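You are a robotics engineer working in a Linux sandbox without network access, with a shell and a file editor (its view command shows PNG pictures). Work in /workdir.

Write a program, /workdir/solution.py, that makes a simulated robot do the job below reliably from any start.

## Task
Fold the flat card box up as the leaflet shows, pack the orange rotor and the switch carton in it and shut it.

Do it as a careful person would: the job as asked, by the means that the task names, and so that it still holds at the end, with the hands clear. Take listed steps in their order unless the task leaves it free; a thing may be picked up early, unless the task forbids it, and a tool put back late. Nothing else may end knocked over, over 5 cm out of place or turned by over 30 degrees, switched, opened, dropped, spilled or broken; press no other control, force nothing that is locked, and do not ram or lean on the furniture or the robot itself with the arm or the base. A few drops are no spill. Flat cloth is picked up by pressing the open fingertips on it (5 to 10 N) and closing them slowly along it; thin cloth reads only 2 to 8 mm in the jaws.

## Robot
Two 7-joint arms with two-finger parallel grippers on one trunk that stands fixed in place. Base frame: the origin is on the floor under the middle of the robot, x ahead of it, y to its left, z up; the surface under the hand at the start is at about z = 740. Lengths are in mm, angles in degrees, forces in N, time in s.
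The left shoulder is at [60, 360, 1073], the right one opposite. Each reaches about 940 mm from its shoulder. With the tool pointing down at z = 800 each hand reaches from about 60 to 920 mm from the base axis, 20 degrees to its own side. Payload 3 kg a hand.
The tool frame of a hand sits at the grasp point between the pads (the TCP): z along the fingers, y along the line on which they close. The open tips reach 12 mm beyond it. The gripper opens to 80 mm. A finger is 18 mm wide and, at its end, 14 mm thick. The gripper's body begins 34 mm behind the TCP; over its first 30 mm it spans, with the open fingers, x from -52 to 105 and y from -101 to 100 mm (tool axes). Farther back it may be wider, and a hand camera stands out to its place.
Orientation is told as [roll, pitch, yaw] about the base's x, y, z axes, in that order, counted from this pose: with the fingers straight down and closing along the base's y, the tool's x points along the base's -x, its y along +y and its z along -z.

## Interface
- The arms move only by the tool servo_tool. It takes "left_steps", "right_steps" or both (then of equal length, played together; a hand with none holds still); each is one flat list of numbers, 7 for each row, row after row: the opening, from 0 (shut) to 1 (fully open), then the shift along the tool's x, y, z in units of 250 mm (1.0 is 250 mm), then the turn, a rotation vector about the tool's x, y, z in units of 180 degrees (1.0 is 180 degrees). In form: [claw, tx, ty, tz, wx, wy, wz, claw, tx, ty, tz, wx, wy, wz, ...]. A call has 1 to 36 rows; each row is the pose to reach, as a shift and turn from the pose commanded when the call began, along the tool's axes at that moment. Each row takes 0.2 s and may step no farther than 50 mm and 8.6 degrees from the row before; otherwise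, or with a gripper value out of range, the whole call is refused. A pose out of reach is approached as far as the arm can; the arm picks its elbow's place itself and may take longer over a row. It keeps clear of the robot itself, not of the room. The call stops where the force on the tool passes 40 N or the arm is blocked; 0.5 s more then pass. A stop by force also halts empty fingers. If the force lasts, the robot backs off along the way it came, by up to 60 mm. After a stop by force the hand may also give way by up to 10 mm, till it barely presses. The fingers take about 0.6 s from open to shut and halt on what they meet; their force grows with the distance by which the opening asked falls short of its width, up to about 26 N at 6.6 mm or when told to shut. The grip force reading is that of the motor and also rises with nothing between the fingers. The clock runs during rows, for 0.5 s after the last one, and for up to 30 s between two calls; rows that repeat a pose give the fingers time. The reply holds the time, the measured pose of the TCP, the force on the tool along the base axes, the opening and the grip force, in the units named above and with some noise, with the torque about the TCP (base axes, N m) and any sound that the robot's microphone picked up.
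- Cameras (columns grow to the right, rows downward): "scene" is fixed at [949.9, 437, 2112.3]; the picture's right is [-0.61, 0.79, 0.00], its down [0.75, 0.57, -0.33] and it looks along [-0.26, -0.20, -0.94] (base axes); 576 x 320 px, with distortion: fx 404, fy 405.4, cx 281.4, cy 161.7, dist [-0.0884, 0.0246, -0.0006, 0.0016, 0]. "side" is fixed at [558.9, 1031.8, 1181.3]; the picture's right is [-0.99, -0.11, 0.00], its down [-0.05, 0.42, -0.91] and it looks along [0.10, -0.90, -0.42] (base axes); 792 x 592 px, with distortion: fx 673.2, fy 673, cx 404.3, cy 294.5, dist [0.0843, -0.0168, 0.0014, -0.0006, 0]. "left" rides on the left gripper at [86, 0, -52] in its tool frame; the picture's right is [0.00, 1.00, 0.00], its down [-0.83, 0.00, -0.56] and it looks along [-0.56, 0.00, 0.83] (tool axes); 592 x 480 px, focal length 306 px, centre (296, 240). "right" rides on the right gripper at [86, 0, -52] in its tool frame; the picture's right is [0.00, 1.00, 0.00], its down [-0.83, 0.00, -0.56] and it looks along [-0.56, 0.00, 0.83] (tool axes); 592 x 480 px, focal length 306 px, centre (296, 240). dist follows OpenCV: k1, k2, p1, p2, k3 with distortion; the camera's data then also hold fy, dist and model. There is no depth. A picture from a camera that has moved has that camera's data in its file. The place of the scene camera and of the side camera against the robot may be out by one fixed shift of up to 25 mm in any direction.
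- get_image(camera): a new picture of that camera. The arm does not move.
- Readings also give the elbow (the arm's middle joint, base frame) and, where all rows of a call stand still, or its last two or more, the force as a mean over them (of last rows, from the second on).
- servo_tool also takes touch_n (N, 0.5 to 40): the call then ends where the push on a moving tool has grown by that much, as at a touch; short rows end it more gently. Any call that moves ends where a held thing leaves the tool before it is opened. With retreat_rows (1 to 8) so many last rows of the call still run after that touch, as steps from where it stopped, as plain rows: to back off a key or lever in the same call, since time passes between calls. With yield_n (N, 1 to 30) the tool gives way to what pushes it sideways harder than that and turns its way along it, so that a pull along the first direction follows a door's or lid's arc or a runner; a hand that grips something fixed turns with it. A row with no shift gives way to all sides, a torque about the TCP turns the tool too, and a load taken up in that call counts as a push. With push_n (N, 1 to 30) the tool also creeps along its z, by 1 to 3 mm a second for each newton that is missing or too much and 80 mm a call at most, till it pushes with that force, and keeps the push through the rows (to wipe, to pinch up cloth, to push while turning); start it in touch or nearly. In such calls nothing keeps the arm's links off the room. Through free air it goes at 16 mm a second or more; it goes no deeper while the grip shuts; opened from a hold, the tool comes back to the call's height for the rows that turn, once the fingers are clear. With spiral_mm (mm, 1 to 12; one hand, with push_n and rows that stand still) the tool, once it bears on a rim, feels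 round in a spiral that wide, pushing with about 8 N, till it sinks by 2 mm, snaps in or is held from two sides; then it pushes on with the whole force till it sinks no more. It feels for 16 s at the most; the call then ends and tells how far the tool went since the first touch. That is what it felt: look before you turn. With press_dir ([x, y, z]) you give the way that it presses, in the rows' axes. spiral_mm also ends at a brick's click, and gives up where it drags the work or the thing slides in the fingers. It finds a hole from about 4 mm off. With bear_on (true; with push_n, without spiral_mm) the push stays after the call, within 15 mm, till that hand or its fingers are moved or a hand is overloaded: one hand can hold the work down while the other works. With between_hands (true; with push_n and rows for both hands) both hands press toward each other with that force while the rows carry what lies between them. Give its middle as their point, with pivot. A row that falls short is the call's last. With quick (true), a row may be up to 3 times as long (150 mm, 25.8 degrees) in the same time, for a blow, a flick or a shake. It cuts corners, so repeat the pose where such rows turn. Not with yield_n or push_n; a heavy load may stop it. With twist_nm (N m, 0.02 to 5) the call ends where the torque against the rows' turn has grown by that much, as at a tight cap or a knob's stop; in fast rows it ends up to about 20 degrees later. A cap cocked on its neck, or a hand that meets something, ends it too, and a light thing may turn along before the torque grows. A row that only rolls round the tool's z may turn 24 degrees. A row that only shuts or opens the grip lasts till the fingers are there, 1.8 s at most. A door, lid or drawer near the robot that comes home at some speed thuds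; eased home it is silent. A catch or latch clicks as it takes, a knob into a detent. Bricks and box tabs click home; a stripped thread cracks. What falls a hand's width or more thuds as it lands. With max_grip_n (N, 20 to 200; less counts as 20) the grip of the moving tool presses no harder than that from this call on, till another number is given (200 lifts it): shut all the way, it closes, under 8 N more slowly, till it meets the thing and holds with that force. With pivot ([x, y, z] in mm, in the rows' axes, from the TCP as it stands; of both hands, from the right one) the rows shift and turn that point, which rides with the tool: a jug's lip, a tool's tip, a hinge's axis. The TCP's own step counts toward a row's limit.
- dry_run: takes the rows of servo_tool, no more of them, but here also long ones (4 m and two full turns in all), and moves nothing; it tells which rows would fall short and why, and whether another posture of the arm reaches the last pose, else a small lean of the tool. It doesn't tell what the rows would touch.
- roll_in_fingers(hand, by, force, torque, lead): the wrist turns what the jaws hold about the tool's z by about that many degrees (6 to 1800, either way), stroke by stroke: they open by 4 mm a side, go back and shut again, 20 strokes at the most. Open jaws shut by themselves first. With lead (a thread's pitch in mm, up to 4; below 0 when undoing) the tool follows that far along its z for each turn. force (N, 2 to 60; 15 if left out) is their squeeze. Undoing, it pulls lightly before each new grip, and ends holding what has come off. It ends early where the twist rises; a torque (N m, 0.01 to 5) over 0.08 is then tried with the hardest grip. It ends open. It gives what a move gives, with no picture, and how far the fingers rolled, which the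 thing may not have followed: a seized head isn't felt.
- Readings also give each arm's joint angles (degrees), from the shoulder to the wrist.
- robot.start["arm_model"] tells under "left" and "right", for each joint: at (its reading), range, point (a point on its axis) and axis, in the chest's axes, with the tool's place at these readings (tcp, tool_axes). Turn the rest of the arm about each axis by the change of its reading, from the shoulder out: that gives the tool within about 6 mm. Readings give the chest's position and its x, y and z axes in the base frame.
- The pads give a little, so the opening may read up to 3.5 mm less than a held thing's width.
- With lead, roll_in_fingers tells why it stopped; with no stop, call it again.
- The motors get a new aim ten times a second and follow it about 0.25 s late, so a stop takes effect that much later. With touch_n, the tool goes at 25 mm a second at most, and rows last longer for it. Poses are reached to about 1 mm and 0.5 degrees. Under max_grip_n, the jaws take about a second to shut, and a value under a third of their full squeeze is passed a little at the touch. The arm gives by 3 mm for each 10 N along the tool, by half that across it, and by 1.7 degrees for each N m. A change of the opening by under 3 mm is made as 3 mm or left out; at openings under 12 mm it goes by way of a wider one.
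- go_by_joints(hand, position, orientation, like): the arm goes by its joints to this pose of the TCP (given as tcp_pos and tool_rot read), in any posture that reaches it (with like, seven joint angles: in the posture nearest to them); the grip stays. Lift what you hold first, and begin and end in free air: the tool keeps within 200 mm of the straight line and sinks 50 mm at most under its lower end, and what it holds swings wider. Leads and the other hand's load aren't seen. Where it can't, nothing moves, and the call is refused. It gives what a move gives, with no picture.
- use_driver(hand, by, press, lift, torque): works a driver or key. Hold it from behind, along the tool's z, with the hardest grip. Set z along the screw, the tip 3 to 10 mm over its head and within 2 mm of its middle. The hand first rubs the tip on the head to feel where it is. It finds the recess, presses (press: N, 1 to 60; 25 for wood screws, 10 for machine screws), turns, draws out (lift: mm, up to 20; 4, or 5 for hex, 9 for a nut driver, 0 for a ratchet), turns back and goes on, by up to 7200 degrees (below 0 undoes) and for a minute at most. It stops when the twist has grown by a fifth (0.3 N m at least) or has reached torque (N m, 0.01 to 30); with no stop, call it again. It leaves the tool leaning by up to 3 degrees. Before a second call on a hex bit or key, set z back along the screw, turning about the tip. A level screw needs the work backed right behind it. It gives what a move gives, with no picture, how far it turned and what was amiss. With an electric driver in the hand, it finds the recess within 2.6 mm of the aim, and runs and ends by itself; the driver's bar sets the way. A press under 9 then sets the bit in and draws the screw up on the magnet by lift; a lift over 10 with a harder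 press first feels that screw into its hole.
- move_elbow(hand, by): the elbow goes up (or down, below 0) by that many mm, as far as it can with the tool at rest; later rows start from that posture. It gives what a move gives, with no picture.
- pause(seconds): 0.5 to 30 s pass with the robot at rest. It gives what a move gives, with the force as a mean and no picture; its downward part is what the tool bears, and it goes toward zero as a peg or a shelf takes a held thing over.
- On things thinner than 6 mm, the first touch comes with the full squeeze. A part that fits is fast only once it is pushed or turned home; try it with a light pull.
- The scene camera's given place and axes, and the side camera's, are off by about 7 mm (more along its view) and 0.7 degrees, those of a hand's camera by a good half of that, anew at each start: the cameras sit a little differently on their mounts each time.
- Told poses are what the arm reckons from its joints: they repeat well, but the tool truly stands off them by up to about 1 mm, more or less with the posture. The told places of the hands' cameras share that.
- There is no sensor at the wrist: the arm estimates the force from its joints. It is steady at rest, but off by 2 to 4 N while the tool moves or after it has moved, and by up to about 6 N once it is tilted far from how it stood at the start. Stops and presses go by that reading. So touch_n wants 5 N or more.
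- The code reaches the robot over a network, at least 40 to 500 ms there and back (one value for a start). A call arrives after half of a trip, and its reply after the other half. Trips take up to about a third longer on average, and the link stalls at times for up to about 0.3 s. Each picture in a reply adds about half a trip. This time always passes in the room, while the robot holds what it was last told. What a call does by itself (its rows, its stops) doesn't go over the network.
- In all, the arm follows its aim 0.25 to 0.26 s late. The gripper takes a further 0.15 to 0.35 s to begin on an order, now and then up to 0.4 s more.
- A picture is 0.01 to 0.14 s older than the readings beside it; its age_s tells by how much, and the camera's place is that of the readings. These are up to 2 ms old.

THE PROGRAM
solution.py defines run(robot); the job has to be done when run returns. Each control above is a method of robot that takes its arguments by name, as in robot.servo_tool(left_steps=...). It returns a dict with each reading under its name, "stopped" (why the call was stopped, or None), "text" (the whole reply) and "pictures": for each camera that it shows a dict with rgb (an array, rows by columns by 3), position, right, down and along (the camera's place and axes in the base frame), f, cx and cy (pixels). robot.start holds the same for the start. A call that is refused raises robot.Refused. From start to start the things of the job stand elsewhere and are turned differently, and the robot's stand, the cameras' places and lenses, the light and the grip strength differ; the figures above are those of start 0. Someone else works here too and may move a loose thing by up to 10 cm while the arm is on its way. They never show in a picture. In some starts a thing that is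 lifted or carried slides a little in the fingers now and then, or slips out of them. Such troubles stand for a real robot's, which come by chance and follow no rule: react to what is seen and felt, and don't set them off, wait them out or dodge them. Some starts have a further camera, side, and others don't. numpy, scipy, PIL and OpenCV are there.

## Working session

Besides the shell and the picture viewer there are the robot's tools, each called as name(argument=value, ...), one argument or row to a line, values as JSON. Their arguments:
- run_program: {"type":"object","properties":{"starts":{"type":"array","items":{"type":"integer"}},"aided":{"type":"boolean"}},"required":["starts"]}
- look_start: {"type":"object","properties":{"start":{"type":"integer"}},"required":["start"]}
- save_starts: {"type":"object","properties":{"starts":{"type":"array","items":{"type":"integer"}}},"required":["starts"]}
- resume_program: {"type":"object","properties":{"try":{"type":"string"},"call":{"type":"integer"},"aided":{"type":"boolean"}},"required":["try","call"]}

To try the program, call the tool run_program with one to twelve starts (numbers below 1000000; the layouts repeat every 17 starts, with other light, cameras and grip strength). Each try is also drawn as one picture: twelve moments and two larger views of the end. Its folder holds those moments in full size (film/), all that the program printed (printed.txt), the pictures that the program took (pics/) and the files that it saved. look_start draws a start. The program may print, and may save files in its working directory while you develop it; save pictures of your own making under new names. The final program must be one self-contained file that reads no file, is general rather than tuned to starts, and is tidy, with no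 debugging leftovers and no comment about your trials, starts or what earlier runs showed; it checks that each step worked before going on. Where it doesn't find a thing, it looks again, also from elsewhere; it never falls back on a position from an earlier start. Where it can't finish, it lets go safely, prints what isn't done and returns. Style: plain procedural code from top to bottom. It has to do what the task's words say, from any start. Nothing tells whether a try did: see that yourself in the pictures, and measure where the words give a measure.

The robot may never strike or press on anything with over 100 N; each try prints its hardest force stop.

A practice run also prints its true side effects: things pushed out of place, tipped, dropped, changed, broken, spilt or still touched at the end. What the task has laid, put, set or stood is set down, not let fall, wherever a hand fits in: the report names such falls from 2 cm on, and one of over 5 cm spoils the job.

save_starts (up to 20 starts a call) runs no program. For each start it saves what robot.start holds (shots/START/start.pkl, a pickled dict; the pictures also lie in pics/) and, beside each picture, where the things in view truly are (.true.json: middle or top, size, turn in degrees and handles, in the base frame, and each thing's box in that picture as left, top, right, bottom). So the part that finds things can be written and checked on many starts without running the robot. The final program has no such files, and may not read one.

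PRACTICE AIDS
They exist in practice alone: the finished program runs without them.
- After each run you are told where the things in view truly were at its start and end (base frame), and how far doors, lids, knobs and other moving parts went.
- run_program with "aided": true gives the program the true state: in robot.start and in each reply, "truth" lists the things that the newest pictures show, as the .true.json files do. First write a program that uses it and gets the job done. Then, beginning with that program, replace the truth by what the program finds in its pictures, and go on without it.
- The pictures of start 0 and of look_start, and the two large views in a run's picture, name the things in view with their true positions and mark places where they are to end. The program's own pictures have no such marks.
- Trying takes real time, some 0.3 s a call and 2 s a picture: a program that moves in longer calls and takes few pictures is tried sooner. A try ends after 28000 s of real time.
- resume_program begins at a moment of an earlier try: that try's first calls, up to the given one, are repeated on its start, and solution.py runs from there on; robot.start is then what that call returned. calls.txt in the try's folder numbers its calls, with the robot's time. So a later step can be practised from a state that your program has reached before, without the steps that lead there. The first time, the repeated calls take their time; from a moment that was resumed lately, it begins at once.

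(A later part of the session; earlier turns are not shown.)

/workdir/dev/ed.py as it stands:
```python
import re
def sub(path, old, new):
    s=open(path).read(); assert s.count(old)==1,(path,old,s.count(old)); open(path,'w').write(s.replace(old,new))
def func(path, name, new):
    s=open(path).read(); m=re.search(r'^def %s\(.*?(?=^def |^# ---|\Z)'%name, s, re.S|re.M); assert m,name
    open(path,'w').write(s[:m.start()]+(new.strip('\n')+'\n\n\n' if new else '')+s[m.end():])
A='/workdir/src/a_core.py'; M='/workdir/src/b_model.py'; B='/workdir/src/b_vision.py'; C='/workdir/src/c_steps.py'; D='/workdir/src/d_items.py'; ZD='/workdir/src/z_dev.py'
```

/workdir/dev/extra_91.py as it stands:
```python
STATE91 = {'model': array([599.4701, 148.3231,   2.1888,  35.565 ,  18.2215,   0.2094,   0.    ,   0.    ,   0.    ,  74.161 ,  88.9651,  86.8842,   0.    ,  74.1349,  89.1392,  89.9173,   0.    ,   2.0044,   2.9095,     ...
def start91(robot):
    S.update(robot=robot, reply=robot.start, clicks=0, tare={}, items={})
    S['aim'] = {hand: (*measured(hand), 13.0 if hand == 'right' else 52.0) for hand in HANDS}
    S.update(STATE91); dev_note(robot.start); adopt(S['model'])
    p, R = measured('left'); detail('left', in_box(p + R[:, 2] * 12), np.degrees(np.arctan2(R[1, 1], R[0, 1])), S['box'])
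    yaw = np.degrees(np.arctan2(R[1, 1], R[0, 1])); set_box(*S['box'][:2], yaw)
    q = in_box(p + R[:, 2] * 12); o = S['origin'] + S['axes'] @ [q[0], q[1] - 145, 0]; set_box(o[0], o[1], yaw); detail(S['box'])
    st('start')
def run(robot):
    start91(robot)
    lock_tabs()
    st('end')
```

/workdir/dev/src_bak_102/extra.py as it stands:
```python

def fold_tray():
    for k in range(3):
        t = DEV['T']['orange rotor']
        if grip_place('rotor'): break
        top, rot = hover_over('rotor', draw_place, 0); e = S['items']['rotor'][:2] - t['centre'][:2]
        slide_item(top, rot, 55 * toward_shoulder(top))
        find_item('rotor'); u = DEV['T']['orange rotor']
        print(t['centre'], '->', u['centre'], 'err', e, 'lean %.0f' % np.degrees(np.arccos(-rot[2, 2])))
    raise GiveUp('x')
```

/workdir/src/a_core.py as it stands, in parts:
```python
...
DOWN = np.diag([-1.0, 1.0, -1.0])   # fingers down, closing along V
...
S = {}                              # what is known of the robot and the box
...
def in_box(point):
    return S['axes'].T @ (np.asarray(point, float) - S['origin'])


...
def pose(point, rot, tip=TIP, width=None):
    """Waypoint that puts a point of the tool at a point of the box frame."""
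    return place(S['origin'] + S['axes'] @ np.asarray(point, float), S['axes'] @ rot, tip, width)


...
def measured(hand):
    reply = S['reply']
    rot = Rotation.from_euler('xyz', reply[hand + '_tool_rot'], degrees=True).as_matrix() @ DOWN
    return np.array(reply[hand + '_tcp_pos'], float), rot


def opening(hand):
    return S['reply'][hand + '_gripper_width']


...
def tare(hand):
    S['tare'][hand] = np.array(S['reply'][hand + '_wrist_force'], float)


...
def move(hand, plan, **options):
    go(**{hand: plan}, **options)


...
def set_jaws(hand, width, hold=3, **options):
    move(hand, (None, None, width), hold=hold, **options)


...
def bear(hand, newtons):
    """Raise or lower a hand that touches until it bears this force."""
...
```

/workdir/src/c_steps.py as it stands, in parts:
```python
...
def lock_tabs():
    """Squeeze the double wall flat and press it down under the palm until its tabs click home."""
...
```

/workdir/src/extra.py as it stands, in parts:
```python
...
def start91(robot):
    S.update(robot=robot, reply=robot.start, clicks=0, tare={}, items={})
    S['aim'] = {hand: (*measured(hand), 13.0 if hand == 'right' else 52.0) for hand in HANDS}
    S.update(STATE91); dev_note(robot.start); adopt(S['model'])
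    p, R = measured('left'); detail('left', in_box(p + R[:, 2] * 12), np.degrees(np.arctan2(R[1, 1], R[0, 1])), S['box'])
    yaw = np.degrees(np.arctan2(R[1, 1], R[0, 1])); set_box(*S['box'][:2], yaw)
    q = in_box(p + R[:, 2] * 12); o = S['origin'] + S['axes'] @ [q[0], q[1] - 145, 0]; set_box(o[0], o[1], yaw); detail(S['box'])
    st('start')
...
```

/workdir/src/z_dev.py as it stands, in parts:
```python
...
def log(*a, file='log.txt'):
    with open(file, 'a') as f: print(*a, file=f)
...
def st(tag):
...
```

```bash
cd /workdir; python3 - <<'EOF'
exec(open('dev/ed.py').read())
func(C, 'lock_tabs', '''def lock_tabs():
    """Squeeze the double wall flat and press it down under the palm until its tabs click home."""
    def at(z, width):
        move('right', pose([0, -81, z], DOWN, width=width), step=2, hold=4)
        st('z%.0f w%s' % (z, width))  #dev

    def slacken():
        """Take the press off first: a hand that hangs on the wall by friction drops when its jaws open."""
        height = in_box(measured('right')[0])[2] - 12
        at(height, None)
        at(height, 15)

    def work_down(width):
        """Shutting the jaws under the press draws the tabs over their slots; opening them lets the wall sink."""
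        at(4, width)
        slacken()
        for z, jaws in ((0, 15), (2, 7), (0, 13), (2, 6), (0, 13)):
            if S['clicks'] < 2:
                at(z, jaws)

    for z, width in ((15, 7.5), (19, 6), (15, 8.5), (22, 5), (17, 6), (22, 5), (15, 7.5), (19, 6), (15, 5)):
        if S['clicks'] >= 2:
            break
        at(z, 13)
        at(z, width)
        try:
            if opening('right') < 12:
                work_down(width)
        except Trouble as trouble:
            print('pressing the tabs in: %s' % trouble)
            log('JOLT tabs')  #dev
    if S['clicks']:     # the tabs click before they are all the way in
        slacken()
        at(15, 16)
        tare('right')
        at(-1, 16)
        bear('right', 31)
        st('home')  #dev
    move('right', pose([0, -81, 16], DOWN), step=4)
    set_jaws('right', 70, hold=4)
''')
EOF
cp dev/extra_91.py src/extra.py; ./mk vision; cat src/d_items.py
```

```text
# ---------------------------------------------------------------- the rotor and the carton

# For each item: the turn after which it looks the same, the jaws' opening and the tips' height to grip it,
# its spot in the box, the height of its top, and how far from the middle of that it can be slid by.
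ITEMS = {'rotor': {'period': 90, 'open': 62, 'height': 11.5, 'spot': (37, 30), 'top': 19, 'radius': 9},
         'carton': {'period': 180, 'open': 70, 'height': 5.0, 'spot': (-40, -23), 'top': 18, 'radius': 18}}


def toward_shoulder(point):
    way = np.append(SHOULDER['right'][:2] - point[:2], 0)
    return way / np.linalg.norm(way)


def leaning(point, yaw, most, tip=TIP):
    """Tool axes at this yaw, leaning outward as little as it takes to reach a point; None if it takes more than most."""
    for lean in range(0, most + 1, 2):
        rot = turn(np.cross(Z, toward_shoulder(point)), lean) @ turn(Z, yaw) @ DOWN
        if stretch(place(point, rot, tip)) < 706:
            return rot
    return None


def grip_place(name):
    """Where the fingertips go to grip an item, and the tool's axes there; None if it lies too far away."""
    x, y, yaw = S['items'][name]
    period = ITEMS[name]['period']
    rot = leaning([x, y, TABLE + 5], (yaw + period / 2 - 15) % period - period / 2 + 15, 6)
    return None if rot is None else (np.array([x, y, TABLE + ITEMS[name]['height'] + 15 * abs(rot[2, 1])]), rot)


def draw_place(name):
    """Where the fingertips can bear on a far item, and the tool's axes there; None if even that is too far."""
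    way = toward_shoulder(S['items'][name])
    for nearer in range(-2, ITEMS[name]['radius'] + 1):
        top = np.array([*S['items'][name][:2], TABLE + ITEMS[name]['top']]) + nearer * way
        rot = leaning(top, np.degrees(np.arctan2(-way[1], -way[0])), 42, HEEL)      # any more, and the camera meets the table
        if rot is not None:
            return top, rot
    return None


def hover_over(name, aim, width):
    """Bring the right hand over the place on an item that aim gives, and find that place again from there."""
    before = None
    for _ in range(5):
        if aim(name) is None:
            raise Trouble('the %s lies too far away' % name)
        point, rot = aim(name)
        if before is not None and np.linalg.norm(point - before) < 15:
            return point, rot
        move('right', place([*point[:2], TABLE + 75], rot, width=width), hold=2)
        find_item(name)
        before = point
    raise Trouble('the %s does not lie still' % name)


def slide_item(top, rot, by):
    """Bear on an item's top with the shut fingertips and slide it by this much."""
    pressed = top - (2.5 + 3 * np.linalg.norm(rot[:2, 2])) * Z      # the arm gives more when it leans out
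    move('right', place(top + 12 * Z, rot, HEEL), step=15, hold=1)
    move('right', place(pressed, rot, HEEL), step=2, hold=1)
    st('on top')  #dev
    move('right', place(pressed + by, rot, HEEL), step=6, hold=1)
    st('drawn')  #dev
    shift('right', [0, 0, 20], step=6)
    shift('right', [0, 0, 40], hold=1)


def draw_nearer(name):
    """Draw an item that is too far away to be gripped toward the robot."""
    top, rot = hover_over(name, draw_place, 0)
    slide_item(top, rot, 55 * toward_shoulder(top))
    find_item(name)


def pick(name):
    """Take an item off the table with the right hand; returns the height of the tips and the tool's axes."""
    attempt('drawing the %s nearer' % name, lambda: grip_place(name), lambda: draw_nearer(name), tries=6)
    move('left', pose([0, 330, 230], across('left')))
    point, rot = hover_over(name, grip_place, ITEMS[name]['open'])
    move('right', place([*point[:2], TABLE + 35], rot))
    move('right', place(point, rot), step=5, hold=1, touch_n=10)
    st('down %s' % name)  #dev
    set_jaws('right', 0, hold=8, max_grip_n=20)
    st('grip ff %.0f' % S['reply']['right_finger_force'])  #dev
    check_held(name)
    return point[2] - TABLE, rot


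def check_held(name):
    """If the fingers have closed on nothing, see where the item is now."""
    if opening('right') < 12:
        move('right', raised('right', 150), step=25)
        set_jaws('right', 80, max_grip_n=200)
        find_item(name)
        raise Trouble('the %s is not in the fingers' % name)


def set_down(waypoint):
    """Lower a held item to this waypoint, or until it bears on something, and let it go."""
    for touch in (9, 10, 11):       # the force reading is rough, so a touch counts only if it comes again
        try:
            move('right', waypoint, step=3, hold=2, touch_n=touch)
        except Trouble:
            log("TOUCH")  #dev
            st('touch')  #dev
            continue
        break
    st('set')  #dev
    set_jaws('right', min(opening('right') + 7, 80), hold=4, max_grip_n=200)
    st('released')  #dev
    shift('right', [0, 0, 30], step=8)


def carry(name, path):
    """Take a held item along waypoints and set it down at the last; where the way is blocked, put it back."""
    position, rot, width = S['aim']['right']
    try:
        shift('right', [0, 0, 10], step=4)
        for waypoint in path[:-1]:
            move('right', waypoint, step=20)
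            st('carry')  #dev
            check_held(name)
    except Trouble:
        if opening('right') < 75:
            move('right', [raised('right', 95), (position + 78 * Z, rot, width)], step=20)
            set_down((position, rot, width))
        raise
    set_down(path[-1])


def park(name, spot):
    """Carry an item, just clear of the table, to a place out of the folding's way."""
    height, rot = pick(name)
    carry(name, [place([*spot, TABLE + height + lift], rot) for lift in (10, 0)])
    shift('right', [0, 0, 35], hold=1)
    find_item(name)


def is_in_box(name):
    return np.abs(in_box([*S['items'][name][:2], TABLE])[:2]).max() < 90


def excess(name):
    """How far (u, v) an item reaches beyond the part of the floor that the wings and the flap leave free."""
    outline = np.array([in_box(point)[:2] for point in np.vstack(item_faces(name, S['items'][name]))])
    return np.maximum(outline.max(0) - (85, 88), 0) + np.minimum(outline.min(0) + (85, 72), 0)


def is_packed(name):
    if not is_in_box(name):
        return False
    move('right', pose([0, 0, 150], across('right'), width=80), hold=1)
    find_item(name)
    log('inside %s %.0f %.0f %.0f' % (name, *in_box([*S['items'][name][:2], 0])[:2], S['items'][name][2]), excess(name))  #dev
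    return not excess(name).any()


def carry_in(name):
    """Set an item down on the floor of the box."""
    height, _ = pick(name)
    u, v = ITEMS[name]['spot']
    heights = (height + 72, height + 28, max(9.5, height + 3))      # any lower, and the gripper's body rests on the walls
    carry(name, [raised('right', height + 84)] + [pose([u, v, z], across('right')) for z in heights])
    S['items'][name] = np.append((S['origin'] + S['axes'] @ [u, v, 0])[:2], 90)


def nudge(name):
    """Slide an item that lies in the box away from its walls."""
    top, rot = np.append(S['items'][name][:2], TABLE + 3 + ITEMS[name]['top']), S['axes'] @ across('right')
    move('right', place(top + 60 * Z, rot, HEEL, 0), hold=3)
    slide_item(top, rot, -S['axes'][:, :2] @ (excess(name) + 8 * np.sign(excess(name))))


def pack(name):
    attempt('packing the ' + name, lambda: is_packed(name), lambda: (nudge if is_in_box(name) else carry_in)(name), tries=5)


def clearance(spot):
    """Distance from a point of the table to where the card and the fingers go while folding."""
    u, v = spot[:2] - np.array(S['work'])
    return min(np.hypot(max(abs(u) - half, 0), max(front - v, 0)) for half, front in ((158, -162), (98, -206), (28, -245)))


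def free_spot(name):
    """A place on the table nearby that is out of the way, clear of the other item and in easy reach."""
    def room(spot):
        others = [np.linalg.norm(spot - item[:2]) - 104 for key, item in S['items'].items() if key != name]
        return min(clearance(spot) - 54, 690 - stretch(place([*spot, TABLE + 5], DOWN)), table_margin(spot) - 32, *others)

    spots = [np.array([x, y], float) for x in range(380, 830, 8) for y in range(-400, 0, 8)]
    spot = max(spots, key=lambda spot: min(room(spot), 12) - 0.02 * np.linalg.norm(spot - S['items'][name][:2]))
    if room(spot) < 0:
        raise GiveUp('finding room for the %s beside the box' % name)
    return spot


def clear_items(room):
    for name in ITEMS:
        attempt('moving the %s aside' % name, lambda: clearance(S['items'][name]) > room, lambda: park(name, free_spot(name)), tries=4)


def work_place():
    """Where both hands reach the blank, with its near side and wing overhanging the table's edge."""
    x = max(np.clip(490, S['edge'] + 92, S['edge'] + 112), 460)
    return x, np.interp(x, [460, 520], [170, 142])


def arrange():
    """Bring the blank to its place, square to the robot, with the items clear of it."""
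    x, y = S['work'] = work_place()
    clear_y = max(y, max(item[1] for item in S['items'].values()) + 270)
    attempt('bringing the blank into reach', lambda: blank_lies_at(x, clear_y), lambda: drag_blank(x, clear_y), tries=6)
    calibrate()
    clear_items(50)
    attempt('bringing the blank into place', lambda: blank_lies_at(x, y), lambda: drag_blank(x, y), tries=6)


def withdraw():
    """Let go of everything and lift both hands clear, as far as that can be done."""
    for action in (let_go, lambda: lift_hands(170)):
        try:
            action()
        except (Trouble, S['robot'].Refused) as trouble:
            print('withdrawing: %s' % trouble)


def run(robot):
    S.update(robot=robot, reply=robot.start, clicks=0, tare={}, items={})
    S['aim'] = {hand: (*measured(hand), 80.0) for hand in HANDS}
    adopt(np.zeros(29))
    dev_start(robot)  #dev
    try:
        if not RESUME:  #dev
            survey()  #undent
            arrange()  #undent
        if angle('inner wall') != 89.5:  #dev
            fold_tray()  #undent
        fold_lid()
        for name in ITEMS:
            pack(name)
        attempt('shutting the lid', lid_is_shut, shut_lid, [LID])
        print('The box is folded, packed and shut.')
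    except (GiveUp, Trouble, robot.Refused) as reason:
        print('Not done: %s, and all that follows it.' % reason)
        log('GIVEUP', reason)  #dev
        withdraw()
```

```bash
cd /workdir; python3 - <<'EOF'
exec(open('dev/ed.py').read())
func(C, 'lock_tabs', '''def lock_tabs():
    """Squeeze the double wall flat and press it down under the palm until its tabs click home."""
    def at(z, width):
        move('right', pose([0, -81, z], DOWN, width=width), step=2, hold=4)
        st('z%.0f w%s' % (z, width))  #dev

    def work_down(width):
        """Shutting the jaws under the press draws the tabs over their slots; opening them lets the wall sink."""
        at(4, width)
        height = in_box(measured('right')[0])[2] - 11
        at(height, width)       # a hand that hangs on the wall by friction would drop if its jaws opened under load
        at(height, 13)
        for z, jaws in ((0, 13), (2, 7), (0, 13), (2, 6), (0, 13)):
            if S['clicks'] < 2:
                at(z, jaws)

    for z, width in ((15, 7.5), (19, 6), (15, 8.5), (22, 5), (17, 6), (22, 5), (15, 7.5), (19, 6), (15, 5)):
        if S['clicks'] >= 2:
            break
        at(z, 13)
        at(z, width)
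        try:
            if opening('right') < 12:
                work_down(width)
        except Trouble as trouble:
            print('pressing the tabs in: %s' % trouble)
            log('JOLT tabs')  #dev
    if S['clicks']:     # the tabs click before they are all the way in
        at(15, 16)
        tare('right')
        at(-1, 16)
        bear('right', 31)
        st('home')  #dev
    move('right', pose([0, -81, 16], DOWN), step=4)
    set_jaws('right', 70, hold=4)
''')
EOF
cp dev/extra_91.py src/extra.py; cat >> src/extra.py <<'EOF'
def run(robot):
    start91(robot)
    if robot.start['clock'] < 400:
        S['aim']['right'] = (*measured('right'), 7.5)
    lock_tabs()
    st('end')
EOF
./mk vision
```

```text
(no output)
```

resume_program(
  try="125_start113",
  call=225,
  aided=true,
)

```text
start 113: the program ran to its end; ended at 390 s after 10 calls; force stops 0; side effects: none; picture: runs/129_start113/film.png
truly, at the start (base frame, mm): flat card box middle [568.0, 65.0, 741.0], turned -2.0 degrees; orange rotor middle [636.0, -211.0, 749.0], turned -89.0 degrees; flat card box inside top [568.0, 67.0, 743.0], turned -2.0 degrees; switch carton middle [497.0, -232.0, 749.0], turned -21.0 degrees; flat card box back wall middle [572.0, 178.0, 741.0], turned to -0.0 degrees (shut 90.0, open 0.0); flat card box left back ear middle [454.0, 182.0, 741.0], turned to 0.0 degrees (shut 90.0, open 0.0); flat card box left side middle [449.0, 70.0, 741.0], turned to 0.0 degrees (shut 90.0, open 0.0); flat card box right back ear middle [690.0, 173.0, 741.0], turned to 0.0 degrees (shut 90.0, open 0.0); flat card box right side middle [686.0, 60.0, 741.0], turned to 0.0 degrees (shut 90.0, open 0.0); flat card box lid middle [576.0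, 286.0, 741.0], turned to 0.0 degrees (shut 90.0, open 0.0); flat card box front wall middle [563.0, -48.0, 741.0], turned to -0.0 degrees (shut 90.0, open 0.0); flat card box left lid wing middle [469.0, 294.0, 741.0], turned to 0.0 degrees (shut 90.0, open 0.0); flat card box left front ear middle [445.0, -43.0, 741.0], turned to -0.0 degrees (shut 90.0, open 0.0); flat card box wall top middle [562.0, -78.0, 741.0], turned to -0.0 degrees (shut 90.0, open 0.0); flat card box right lid wing middle [684.0, 285.0, 741.0], turned to 0.0 degrees (shut 90.0, open 0.0); flat card box right front ear middle [681.0, -52.0, 741.0], turned to -0.0 degrees (shut 90.0, open 0.0)
truly, at the end (base frame, mm): flat card box middle [461.0, 177.0, 742.0], turned 2.0 degrees; orange rotor middle [636.0, -211.0, 749.0], turned -89.0 degrees; flat card box inside top [461.0, 179.0, 743.0], turned 2.0 degrees; switch carton middle [497.0, -232.0, 749.0], turned -21.0 degrees; flat card box front wall middle [463.0, 90.0, 768.0], turned to 89.5 degrees (shut 90.0, open 0.0); flat card box inner wall middle [463.0, 97.0, 769.0], turned to 90.1 degrees (shut 90.0, open 0.0); flat card box wall top middle [463.0, 94.0, 795.0], turned to 89.1 degrees (shut 90.0, open 0.0); flat card box back wall middle [458.0, 290.0, 742.0], turned to -0.0 degrees (shut 90.0, open 0.0); flat card box right back ear middle [521.0, 262.0, 768.0], turned to 89.0 degrees (shut 90.0, open 0.0); flat card box left back ear middle [396.0, 260.0, 768.0], turned to 87.8 degrees (shut 90.0, open 0.0); flat card box right side middle [552.0, 180.0, 768.0], turned to 89.2 degrees (shut 90.0, open 0.0); flat card box left side middle [369.0, 175.0, 768.0], turned to 89.2 degrees (shut 90.0, open 0.0); flat card box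 lid middle [455.0, 398.0, 741.0], turned to 0.0 degrees (shut 90.0, open 0.0); flat card box right lid wing middle [562.0, 405.0, 742.0], turned to 0.1 degrees (shut 90.0, open 0.0); flat card box left lid wing middle [347.0, 399.0, 742.0], turned to 0.1 degrees (shut 90.0, open 0.0); flat card box lid flap middle [452.0, 502.0, 742.0], turned to 0.0 degrees (shut 90.0, open 0.0)
truly, parts that move: flat card box back wall turns from 90 (shut) to 0 (open) degrees: -0 at the start, -0 to 0.7 on the way, -0 at the end; flat card box left back ear turns from 90 (shut) to 0 (open) degrees: 0 at the start, 0 to 88 on the way, 87.8 at the end; flat card box left side turns from 90 (shut) to 0 (open) degrees: 0 at the start, 0 to 89.2 on the way, 89.2 at the end; flat card box right back ear turns from 90 (shut) to 0 (open) degrees: 0 at the start, 0 to 89.2 on the way, 89 at the end; flat card box right side turns from 90 (shut) to 0 (open) degrees: 0 at the start, 0 to 89.2 on the way, 89.2 at the end; flat card box lid turns from 90 (shut) to 0 (open) degrees: 0 at the start, 0 to 0.1 on the way, 0 at the end; flat card box front wall turns from 90 (shut) to 0 (open) degrees: -0 at the start, -0 to 90.5 on the way, 89.5 at the end; flat card box left lid wing turns from 90 (shut) to 0 (open) degrees: 0 at the start, 0 to 0.1 on the way, 0.1 at the end
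```

resume_program(
  try="109_start91",
  call=256,
  aided=true,
)

```text
start 91: the program ran to its end; ended at 495 s after 14 calls; force stops 0; side effects: none; picture: runs/130_start91/film.png
truly, at the start (base frame, mm): flat card box middle [696.0, 204.0, 741.0], turned 1.0 degrees; orange rotor middle [760.0, -114.0, 749.0], turned -116.0 degrees; flat card box inside top [696.0, 205.0, 743.0], turned 1.0 degrees; switch carton middle [602.0, -73.0, 749.0], turned -101.0 degrees; flat card box left back ear middle [577.0, 314.0, 741.0], turned to 0.0 degrees (shut 90.0, open 0.0); flat card box left side middle [578.0, 202.0, 741.0], turned to 0.0 degrees (shut 90.0, open 0.0); flat card box left lid wing middle [585.0, 427.0, 741.0], turned to 0.0 degrees (shut 90.0, open 0.0); flat card box left front ear middle [580.0, 89.0, 741.0], turned to -0.0 degrees (shut 90.0, open 0.0); flat card box back wall middle [695.0, 317.0, 741.0], turned to -0.0 degrees (shut 90.0, open 0.0); flat card box lid middle [693.0, 425.0, 741.0], turned to 0.0 degrees (shut 90.0, open 0.0); flat card box front wall middle [698.0, 90.0, 741.0], turned to -0.0 degrees (shut 90.0, open 0.0); flat card box wall top middle [699.0, 61.0, 741.0], turned to -0.0 degrees (shut 90.0, open 0.0); flat card box inner wall middle [699.0, 31.0, 741.0], turned to -0.0 degrees (shut 90.0, open 0.0); red t-shirt middle [754.0, -760.0, 742.0], its own corners (two of the hem, then the upper outer ends) [[494.0, -943.0, 742.0], [494.0, -578.0, 743.0], [881.0, -486.0, 743.0], [881.0, -1035.0, 743.0]], the middle of its top edge [978.0, -760.0, 742.0], 100% lying open; flat card box right back ear middle [813.0, 318.0, 741.0], turned to 0.0 degrees (shut 90.0, open 0.0); flat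 card box lid flap middle [691.0, 528.0, 741.0], turned to 0.0 degrees (shut 90.0, open 0.0)
truly, at the end (base frame, mm): flat card box middle [600.0, 150.0, 742.0], turned 2.0 degrees; orange rotor middle [760.0, -114.0, 749.0], turned -116.0 degrees; flat card box inside top [600.0, 152.0, 743.0], turned 2.0 degrees; switch carton middle [546.0, -170.0, 749.0], turned -100.0 degrees; flat card box front wall middle [603.0, 63.0, 768.0], turned to 89.5 degrees (shut 90.0, open 0.0); flat card box inner wall middle [603.0, 70.0, 769.0], turned to 91.6 degrees (shut 90.0, open 0.0); flat card box wall top middle [603.0, 66.0, 795.0], turned to 87.7 degrees (shut 90.0, open 0.0); flat card box back wall middle [596.0, 263.0, 742.0], turned to -0.0 degrees (shut 90.0, open 0.0); flat card box left back ear middle [534.0, 232.0, 768.0], turned to 87.2 degrees (shut 90.0, open 0.0); flat card box right back ear middle [659.0, 235.0, 768.0], turned to 91.6 degrees (shut 90.0, open 0.0); flat card box left side middle [508.0, 146.0, 768.0], turned to 89.2 degrees (shut 90.0, open 0.0); flat card box right side middle [692.0, 153.0, 768.0], turned to 89.2 degrees (shut 90.0, open 0.0); flat card box lid middle [592.0, 371.0, 741.0], turned to 0.0 degrees (shut 90.0, open 0.0); flat card box left lid wing middle [484.0, 370.0, 742.0], turned to 0.1 degrees (shut 90.0, open 0.0); flat card box right lid wing middle [699.0, 379.0, 742.0], turned to 0.1 degrees (shut 90.0, open 0.0); flat card box lid flap middle [588.0, 474.0, 742.0], turned to 0.0 degrees (shut 90.0, open 0.0)
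truly, parts that move: flat card box left back ear turns from 90 (shut) to 0 (open) degrees: 0 at the start, 0 to 87.5 on the way, 87.2 at the end; flat card box left side turns from 90 (shut) to 0 (open) degrees: 0 at the start, 0 to 89.2 on the way, 89.2 at the end; flat card box left lid wing turns from 90 (shut) to 0 (open) degrees: 0 at the start, 0 to 0.1 on the way, 0.1 at the end; flat card box left front ear turns from 90 (shut) to 0 (open) degrees: -0 at the start, -0 to 90.1 on the way, 89.6 at the end; flat card box back wall turns from 90 (shut) to 0 (open) degrees: -0 at the start, -0.1 to 0.2 on the way, -0 at the end; flat card box lid turns from 90 (shut) to 0 (open) degrees: 0 at the start, 0 to 0.1 on the way, 0 at the end; flat card box front wall turns from 90 (shut) to 0 (open) degrees: -0 at the start, -0 to 90.5 on the way, 89.5 at the end; flat card box wall top turns from 90 (shut) to 0 (open) degrees: -0 at the start, -0 to 88.2 on the way, 87.7 at the end
```

```bash
cd /workdir; dev/RR 129_start113 3 70 130 | sed -E 's/L\([-0-9 ]+\) //'; dev/RR 130_start91 3 70 130 | sed -E 's/L\([-0-9 ]+\) //'
```

```text
start R -1 -80 19.5 F -1 0 -1 w10 | 0 2 y1 t1 Ns=88 Fs=88 NB=88 FB=89 fw=90 wt=70 iw=108
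z15 w13 R 0 -81 14.9 F -1 1 -1 w13 | 0 3 y1 
z15 w7.5 R 0 -81 15.0 F -1 1 0 w9 | 0 3 y1 wt=72
 >> heard: click, click
z4 w7.5 R 1 -80 13.7 F -5 -3 20 w9 | 0 3 y2 wt=80 iw=101
z15 w7.5 R 0 -81 14.5 F 0 2 -1 w9 | -1 3 y2 
z15 w13 R 0 -81 14.6 F 0 2 -1 w13 | -1 3 y2 iw=100
z15 w16 R 0 -81 14.6 F 0 2 -1 w16 | -1 3 y2 
z-1 w16 R 0 -78 9.1 F -8 -3 21 w16 | -1 3 y2 Ns=89 Fs=89 wt=89 iw=90
end R 0 -81 16.2 F -2 1 0 w70 | 0 3 y2 
start R 0 -81 13.4 F 0 1 4 w14 | 1 0 y2 Ns=88 Fs=88 NF=90 NB=88 FB=92 fw=90 wt=61 iw=113
z15 w13 R 0 -81 14.4 F 0 0 1 w13 | 0 0 y2 iw=114
z15 w7.5 R 0 -81 14.3 F 0 0 1 w9 | 0 2 y2 iw=118
z4 w7.5 R 0 -81 13.9 F -4 -4 20 w9 | 0 2 y2 
z15 w7.5 R -1 -81 14.7 F 1 2 1 w9 | 0 2 y2 
z15 w13 R 0 -81 14.7 F 1 2 1 w14 | 0 0 y2 wt=59 iw=115
z0 w13 R 1 -80 11.8 F -5 -3 24 w14 | 1 1 y2 wt=70 iw=105
z2 w7 R 2 -80 11.6 F -1 -2 20 w9 | 0 3 y2 wt=72 iw=109
 >> heard: click, click
z0 w13 R 2 -79 10.9 F -2 -2 20 w13 | 0 3 y2 wt=80 iw=99
z15 w16 R -1 -80 14.0 F 0 1 1 w16 | 0 3 y2 
z-1 w16 R 0 -78 10.8 F -7 -3 24 w16 | 0 3 y2 Ns=89 Fs=89 wt=81
end R -1 -81 15.4 F 0 1 0 w70 | 0 3 y2 
```

```bash
cd /workdir; rm src/extra.py; ./mk vision final; cp solution.py dev/final_131.py; cp -r src dev/src_bak_131; sed -n '/^def lock_tabs/,/^def front_bend/p' solution.py
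```

```text
def lock_tabs():
    """Squeeze the double wall flat and press it down under the palm until its tabs click home."""
    def at(z, width):
        move('right', pose([0, -81, z], DOWN, width=width), step=2, hold=4)

    def work_down(width):
        """Shutting the jaws under the press draws the tabs over their slots; opening them lets the wall sink."""
        at(4, width)
        height = in_box(measured('right')[0])[2] - 11
        at(height, width)       # a hand that hangs on the wall by friction would drop if its jaws opened under load
        at(height, 13)
        for z, jaws in ((0, 13), (2, 7), (0, 13), (2, 6), (0, 13)):
            if S['clicks'] < 2:
                at(z, jaws)

    for z, width in ((15, 7.5), (19, 6), (15, 8.5), (22, 5), (17, 6), (22, 5), (15, 7.5), (19, 6), (15, 5)):
        if S['clicks'] >= 2:
            break
        at(z, 13)
        at(z, width)
        try:
            if opening('right') < 12:
                work_down(width)
        except Trouble as trouble:
            print('pressing the tabs in: %s' % trouble)
    if S['clicks']:     # the tabs click before they are all the way in
        at(15, 16)
        tare('right')
        at(-1, 16)
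        bear('right', 31)
    move('right', pose([0, -81, 16], DOWN), step=4)
    set_jaws('right', 70, hold=4)


def front_bend():
```

run_program(
  starts=[115,116,117,118,119,120,121,122,123,124,125,126],
)

```text
start 115: the program ran to its end; ended at 767 s after 449 calls; force stops 0; side effects: none; picture: runs/131_start115/film.png
truly, at the start (base frame, mm): flat card box middle [587.0, 126.0, 741.0], turned 17.0 degrees; orange rotor middle [758.0, -135.0, 749.0], turned 65.0 degrees; flat card box inside top [587.0, 128.0, 743.0], turned 17.0 degrees; switch carton middle [556.0, -208.0, 749.0], turned 16.0 degrees; flat card box back wall middle [554.0, 235.0, 741.0], turned to -0.0 degrees (shut 90.0, open 0.0); flat card box left back ear middle [442.0, 200.0, 741.0], turned to 0.0 degrees (shut 90.0, open 0.0); flat card box left side middle [474.0, 92.0, 741.0], turned to 0.0 degrees (shut 90.0, open 0.0); flat card box lid middle [523.0, 338.0, 741.0], turned to 0.0 degrees (shut 90.0, open 0.0); flat card box right back ear middle [668.0, 268.0, 741.0], turned to 0.0 degrees (shut 90.0, open 0.0); flat card box left lid wing middle [419.0, 310.0, 741.0], turned to 0.0 degrees (shut 90.0, open 0.0); flat card box right side middle [700.0, 161.0, 741.0], turned to 0.0 degrees (shut 90.0, open 0.0); flat card box right lid wing middle [625.0, 373.0, 741.0], turned to 0.0 degrees (shut 90.0, open 0.0); flat card box front wall middle [620.0, 18.0, 741.0], turned to -0.0 degrees (shut 90.0, open 0.0); flat card box left front ear middle [507.0, -16.0, 741.0], turned to -0.0 degrees (shut 90.0, open 0.0); flat card box wall top middle [629.0, -11.0, 741.0], turned to -0.0 degrees (shut 90.0, open 0.0); flat card box lid flap middle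 [493.0, 437.0, 741.0], turned to 0.0 degrees (shut 90.0, open 0.0)
truly, at the end (base frame, mm): flat card box middle [492.0, 160.0, 741.0], turned 1.0 degrees; orange rotor middle [529.0, 192.0, 752.0], turned 136.0 degrees; flat card box inside top [492.0, 162.0, 743.0], turned 1.0 degrees; switch carton middle [452.0, 136.0, 752.0], turned 91.0 degrees; flat card box wall top middle [493.0, 77.0, 795.0], turned to 89.5 degrees (shut 90.0, open 0.0); flat card box lid flap middle [493.0, 85.0, 773.0], turned to 87.6 degrees (shut 90.0, open 0.0); flat card box front wall middle [493.0, 74.0, 768.0], turned to 89.5 degrees (shut 90.0, open 0.0); flat card box inner wall middle [493.0, 81.0, 768.0], turned to 89.8 degrees (shut 90.0, open 0.0); flat card box right front ear middle [555.0, 78.0, 768.0], turned to 89.6 degrees (shut 90.0, open 0.0); flat card box left front ear middle [430.0, 76.0, 768.0], turned to 89.6 degrees (shut 90.0, open 0.0); flat card box lid middle [491.0, 168.0, 795.0], turned to 92.1 degrees (shut 90.0, open 0.0); flat card box right lid wing middle [579.0, 165.0, 774.0], turned to 89.3 degrees (shut 90.0, open 0.0); flat card box left lid wing middle [404.0, 163.0, 774.0], turned to 88.7 degrees (shut 90.0, open 0.0); flat card box right side middle [583.0, 162.0, 768.0], turned to 89.2 degrees (shut 90.0, open 0.0); flat card box left side middle [400.0, 159.0, 768.0], turned to 89.2 degrees (shut 90.0, open 0.0); flat card box back wall middle [490.0, 248.0, 768.0], turned to 87.6 degrees (shut 90.0, open 0.0)
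truly, parts that move: flat card box back wall turns from 90 (shut) to 0 (open) degrees: -0 at the start, -0.1 to 90.5 on the way, 87.6 at the end; flat card box left back ear turns from 90 (shut) to 0 (open) degrees: 0 at the start, -2.8 to 169.2 on the way, 89.5 at the end; flat card box left side turns from 90 (shut) to 0 (open) degrees: 0 at the start, -1.4 to 136.5 on the way, 89.2 at the end; flat card box lid turns from 90 (shut) to 0 (open) degrees: 0 at the start, -1 to 92.1 on the way, 92.1 at the end; flat card box right back ear turns from 90 (shut) to 0 (open) degrees: 0 at the start, -0.6 to 168.3 on the way, 89.5 at the end; flat card box left lid wing turns from 90 (shut) to 0 (open) degrees: 0 at the start, -0.4 to 167.2 on the way, 88.7 at the end; flat card box right side turns from 90 (shut) to 0 (open) degrees: 0 at the start, 0 to 134.7 on the way, 89.2 at the end; flat card box right lid wing turns from 90 (shut) to 0 (open) degrees: 0 at the start, 0 to 169.4 on the way, 89.3 at the end
The box is folded, packed and shut.

start 116: the program ran to its end; ended at 789 s after 447 calls; force stops 0; side effects: none; picture: runs/131_start116/film.png
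truly, at the start (base frame, mm): flat card box middle [569.0, 141.0, 741.0], turned 15.0 degrees; orange rotor middle [770.0, -194.0, 749.0], turned -74.0 degrees; flat card box inside top [569.0, 143.0, 743.0], turned 15.0 degrees; switch carton middle [427.0, -231.0, 749.0], turned -97.0 degrees; flat card box right back ear middle [655.0, 280.0, 741.0], turned to 0.0 degrees (shut 90.0, open 0.0); flat card box back wall middle [541.0, 251.0, 741.0], turned to -0.0 degrees (shut 90.0, open 0.0); flat card box right lid wing middle [616.0, 386.0, 741.0], turned to 0.0 degrees (shut 90.0, open 0.0); flat card box lid middle [513.0, 355.0, 741.0], turned to 0.0 degrees (shut 90.0, open 0.0); flat card box right side middle [684.0, 171.0, 741.0], turned to 0.0 degrees (shut 90.0, open 0.0); flat card box left back ear middle [427.0, 220.0, 741.0], turned to 0.0 degrees (shut 90.0, open 0.0); leaflet middle [859.0, 189.0, 873.0], turned -95.0 degrees; flat card box left lid wing middle [408.0, 331.0, 741.0], turned to 0.0 degrees (shut 90.0, open 0.0); flat card box lid flap middle [487.0, 455.0, 741.0], turned to 0.0 degrees (shut 90.0, open 0.0); flat card box left side middle [455.0, 111.0, 741.0], turned to 0.0 degrees (shut 90.0, open 0.0); flat card box right front ear middle [712.0, 63.0, 741.0], turned to -0.0 degrees (shut 90.0, open 0.0); flat card box front wall middle [598.0, 32.0, 741.0], turned to -0.0 degrees (shut 90.0, open 0.0)
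truly, at the end (base frame, mm): flat card box middle [467.0, 170.0, 741.0], turned 1.0 degrees; orange rotor middle [505.0, 200.0, 752.0], turned 46.0 degrees; flat card box inside top [467.0, 172.0, 743.0], turned 1.0 degrees; switch carton middle [428.0, 147.0, 752.0], turned -89.0 degrees; flat card box wall top middle [469.0, 87.0, 795.0], turned to 89.5 degrees (shut 90.0, open 0.0); flat card box lid flap middle [469.0, 95.0, 771.0], turned to 87.1 degrees (shut 90.0, open 0.0); flat card box front wall middle [469.0, 84.0, 768.0], turned to 89.5 degrees (shut 90.0, open 0.0); flat card box inner wall middle [469.0, 91.0, 768.0], turned to 89.7 degrees (shut 90.0, open 0.0); flat card box left front ear middle [406.0, 86.0, 768.0], turned to 89.6 degrees (shut 90.0, open 0.0); flat card box right front ear middle [531.0, 88.0, 768.0], turned to 89.6 degrees (shut 90.0, open 0.0); flat card box lid middle [467.0, 178.0, 794.0], turned to 92.7 degrees (shut 90.0, open 0.0); flat card box left lid wing middle [380.0, 172.0, 773.0], turned to 88.8 degrees (shut 90.0, open 0.0); flat card box right lid wing middle [554.0, 176.0, 773.0], turned to 89.6 degrees (shut 90.0, open 0.0); flat card box left side middle [375.0, 169.0, 768.0], turned to 89.3 degrees (shut 90.0, open 0.0); flat card box right side middle [559.0, 172.0, 768.0], turned to 89.3 degrees (shut 90.0, open 0.0); flat card box back wall middle [466.0, 258.0, 768.0], turned to 87.7 degrees (shut 90.0, open 0.0)
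truly, parts that move: flat card box right back ear turns from 90 (shut) to 0 (open) degrees: 0 at the start, -1.2 to 169.2 on the way, 89.5 at the end; flat card box back wall turns from 90 (shut) to 0 (open) degrees: -0 at the start, -0.1 to 90.5 on the way, 87.7 at the end; flat card box right lid wing turns from 90 (shut) to 0 (open) degrees: 0 at the start, 0 to 168.8 on the way, 89.6 at the end; flat card box lid turns from 90 (shut) to 0 (open) degrees: 0 at the start, -1 to 92.7 on the way, 92.7 at the end; flat card box right side turns from 90 (shut) to 0 (open) degrees: 0 at the start, 0 to 135.2 on the way, 89.3 at the end; flat card box left back ear turns from 90 (shut) to 0 (open) degrees: 0 at the start, -1.8 to 167.7 on the way, 89.5 at the end; flat card box left lid wing turns from 90 (shut) to 0 (open) degrees: 0 at the start, 0 to 167.5 on the way, 88.8 at the end; flat card box lid flap turns from 90 (shut) to 0 (open) degrees: 0 at the start, 0 to 113.7 on the way, 87.1 at the end
The box is folded, packed and shut.

start 117: the program ran to its end; ended at 803 s after 421 calls; force stops 0; side effects: none; picture: runs/131_start117/film.png
truly, at the start (base frame, mm): flat card box middle [539.0, 113.0, 741.0], turned 15.0 degrees; orange rotor middle [677.0, -138.0, 749.0], turned 134.0 degrees; flat card box inside top [538.0, 114.0, 743.0], turned 15.0 degrees; switch carton middle [479.0, -195.0, 749.0], turned 67.0 degrees; flat card box back wall middle [510.0, 222.0, 741.0], turned to -0.0 degrees (shut 90.0, open 0.0); flat card box left back ear middle [396.0, 191.0, 741.0], turned to 0.0 degrees (shut 90.0, open 0.0); flat card box left side middle [424.0, 82.0, 741.0], turned to 0.0 degrees (shut 90.0, open 0.0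); flat card box lid middle [482.0, 327.0, 741.0], turned to -0.0 degrees (shut 90.0, open 0.0); flat card box left lid wing middle [377.0, 302.0, 741.0], turned to 0.0 degrees (shut 90.0, open 0.0); flat card box right back ear middle [624.0, 252.0, 741.0], turned to 0.0 degrees (shut 90.0, open 0.0); flat card box right side middle [653.0, 143.0, 741.0], turned to 0.0 degrees (shut 90.0, open 0.0); flat card box right lid wing middle [585.0, 357.0, 741.0], turned to 0.0 degrees (shut 90.0, open 0.0); flat card box inner wall middle [583.0, -54.0, 741.0], turned to -0.0 degrees (shut 90.0, open 0.0); flat card box front wall middle [568.0, 3.0, 741.0], turned to -0.0 degrees (shut 90.0, open 0.0); flat card box left front ear middle [453.0, -26.0, 741.0], turned to -0.0 degrees (shut 90.0, open 0.0); flat card box wall top middle [575.0, -26.0, 741.0], turned to -0.0 degrees (shut 90.0, open 0.0)
truly, at the end (base frame, mm): flat card box middle [494.0, 161.0, 741.0], turned 2.0 degrees; orange rotor middle [530.0, 190.0, 752.0], turned -134.0 degrees; flat card box inside top [494.0, 163.0, 743.0], turned 2.0 degrees; switch carton middle [455.0, 134.0, 752.0], turned 92.0 degrees; flat card box wall top middle [496.0, 78.0, 795.0], turned to 89.9 degrees (shut 90.0, open 0.0); flat card box lid flap middle [496.0, 86.0, 774.0], turned to 87.7 degrees (shut 90.0, open 0.0); flat card box front wall middle [496.0, 74.0, 768.0], turned to 89.5 degrees (shut 90.0, open 0.0); flat card box inner wall middle [496.0, 82.0, 768.0], turned to 89.3 degrees (shut 90.0, open 0.0); flat card box left front ear middle [434.0, 76.0, 768.0], turned to 89.6 degrees (shut 90.0, open 0.0); flat card box right front ear middle [559.0, 80.0, 768.0], turned to 89.6 degrees (shut 90.0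, open 0.0); flat card box lid middle [494.0, 168.0, 795.0], turned to 92.0 degrees (shut 90.0, open 0.0); flat card box left lid wing middle [406.0, 162.0, 775.0], turned to 89.1 degrees (shut 90.0, open 0.0); flat card box right lid wing middle [581.0, 167.0, 775.0], turned to 89.4 degrees (shut 90.0, open 0.0); flat card box left side middle [402.0, 159.0, 768.0], turned to 89.2 degrees (shut 90.0, open 0.0); flat card box right side middle [586.0, 164.0, 768.0], turned to 89.2 degrees (shut 90.0, open 0.0); flat card box back wall middle [491.0, 249.0, 768.0], turned to 87.6 degrees (shut 90.0, open 0.0)
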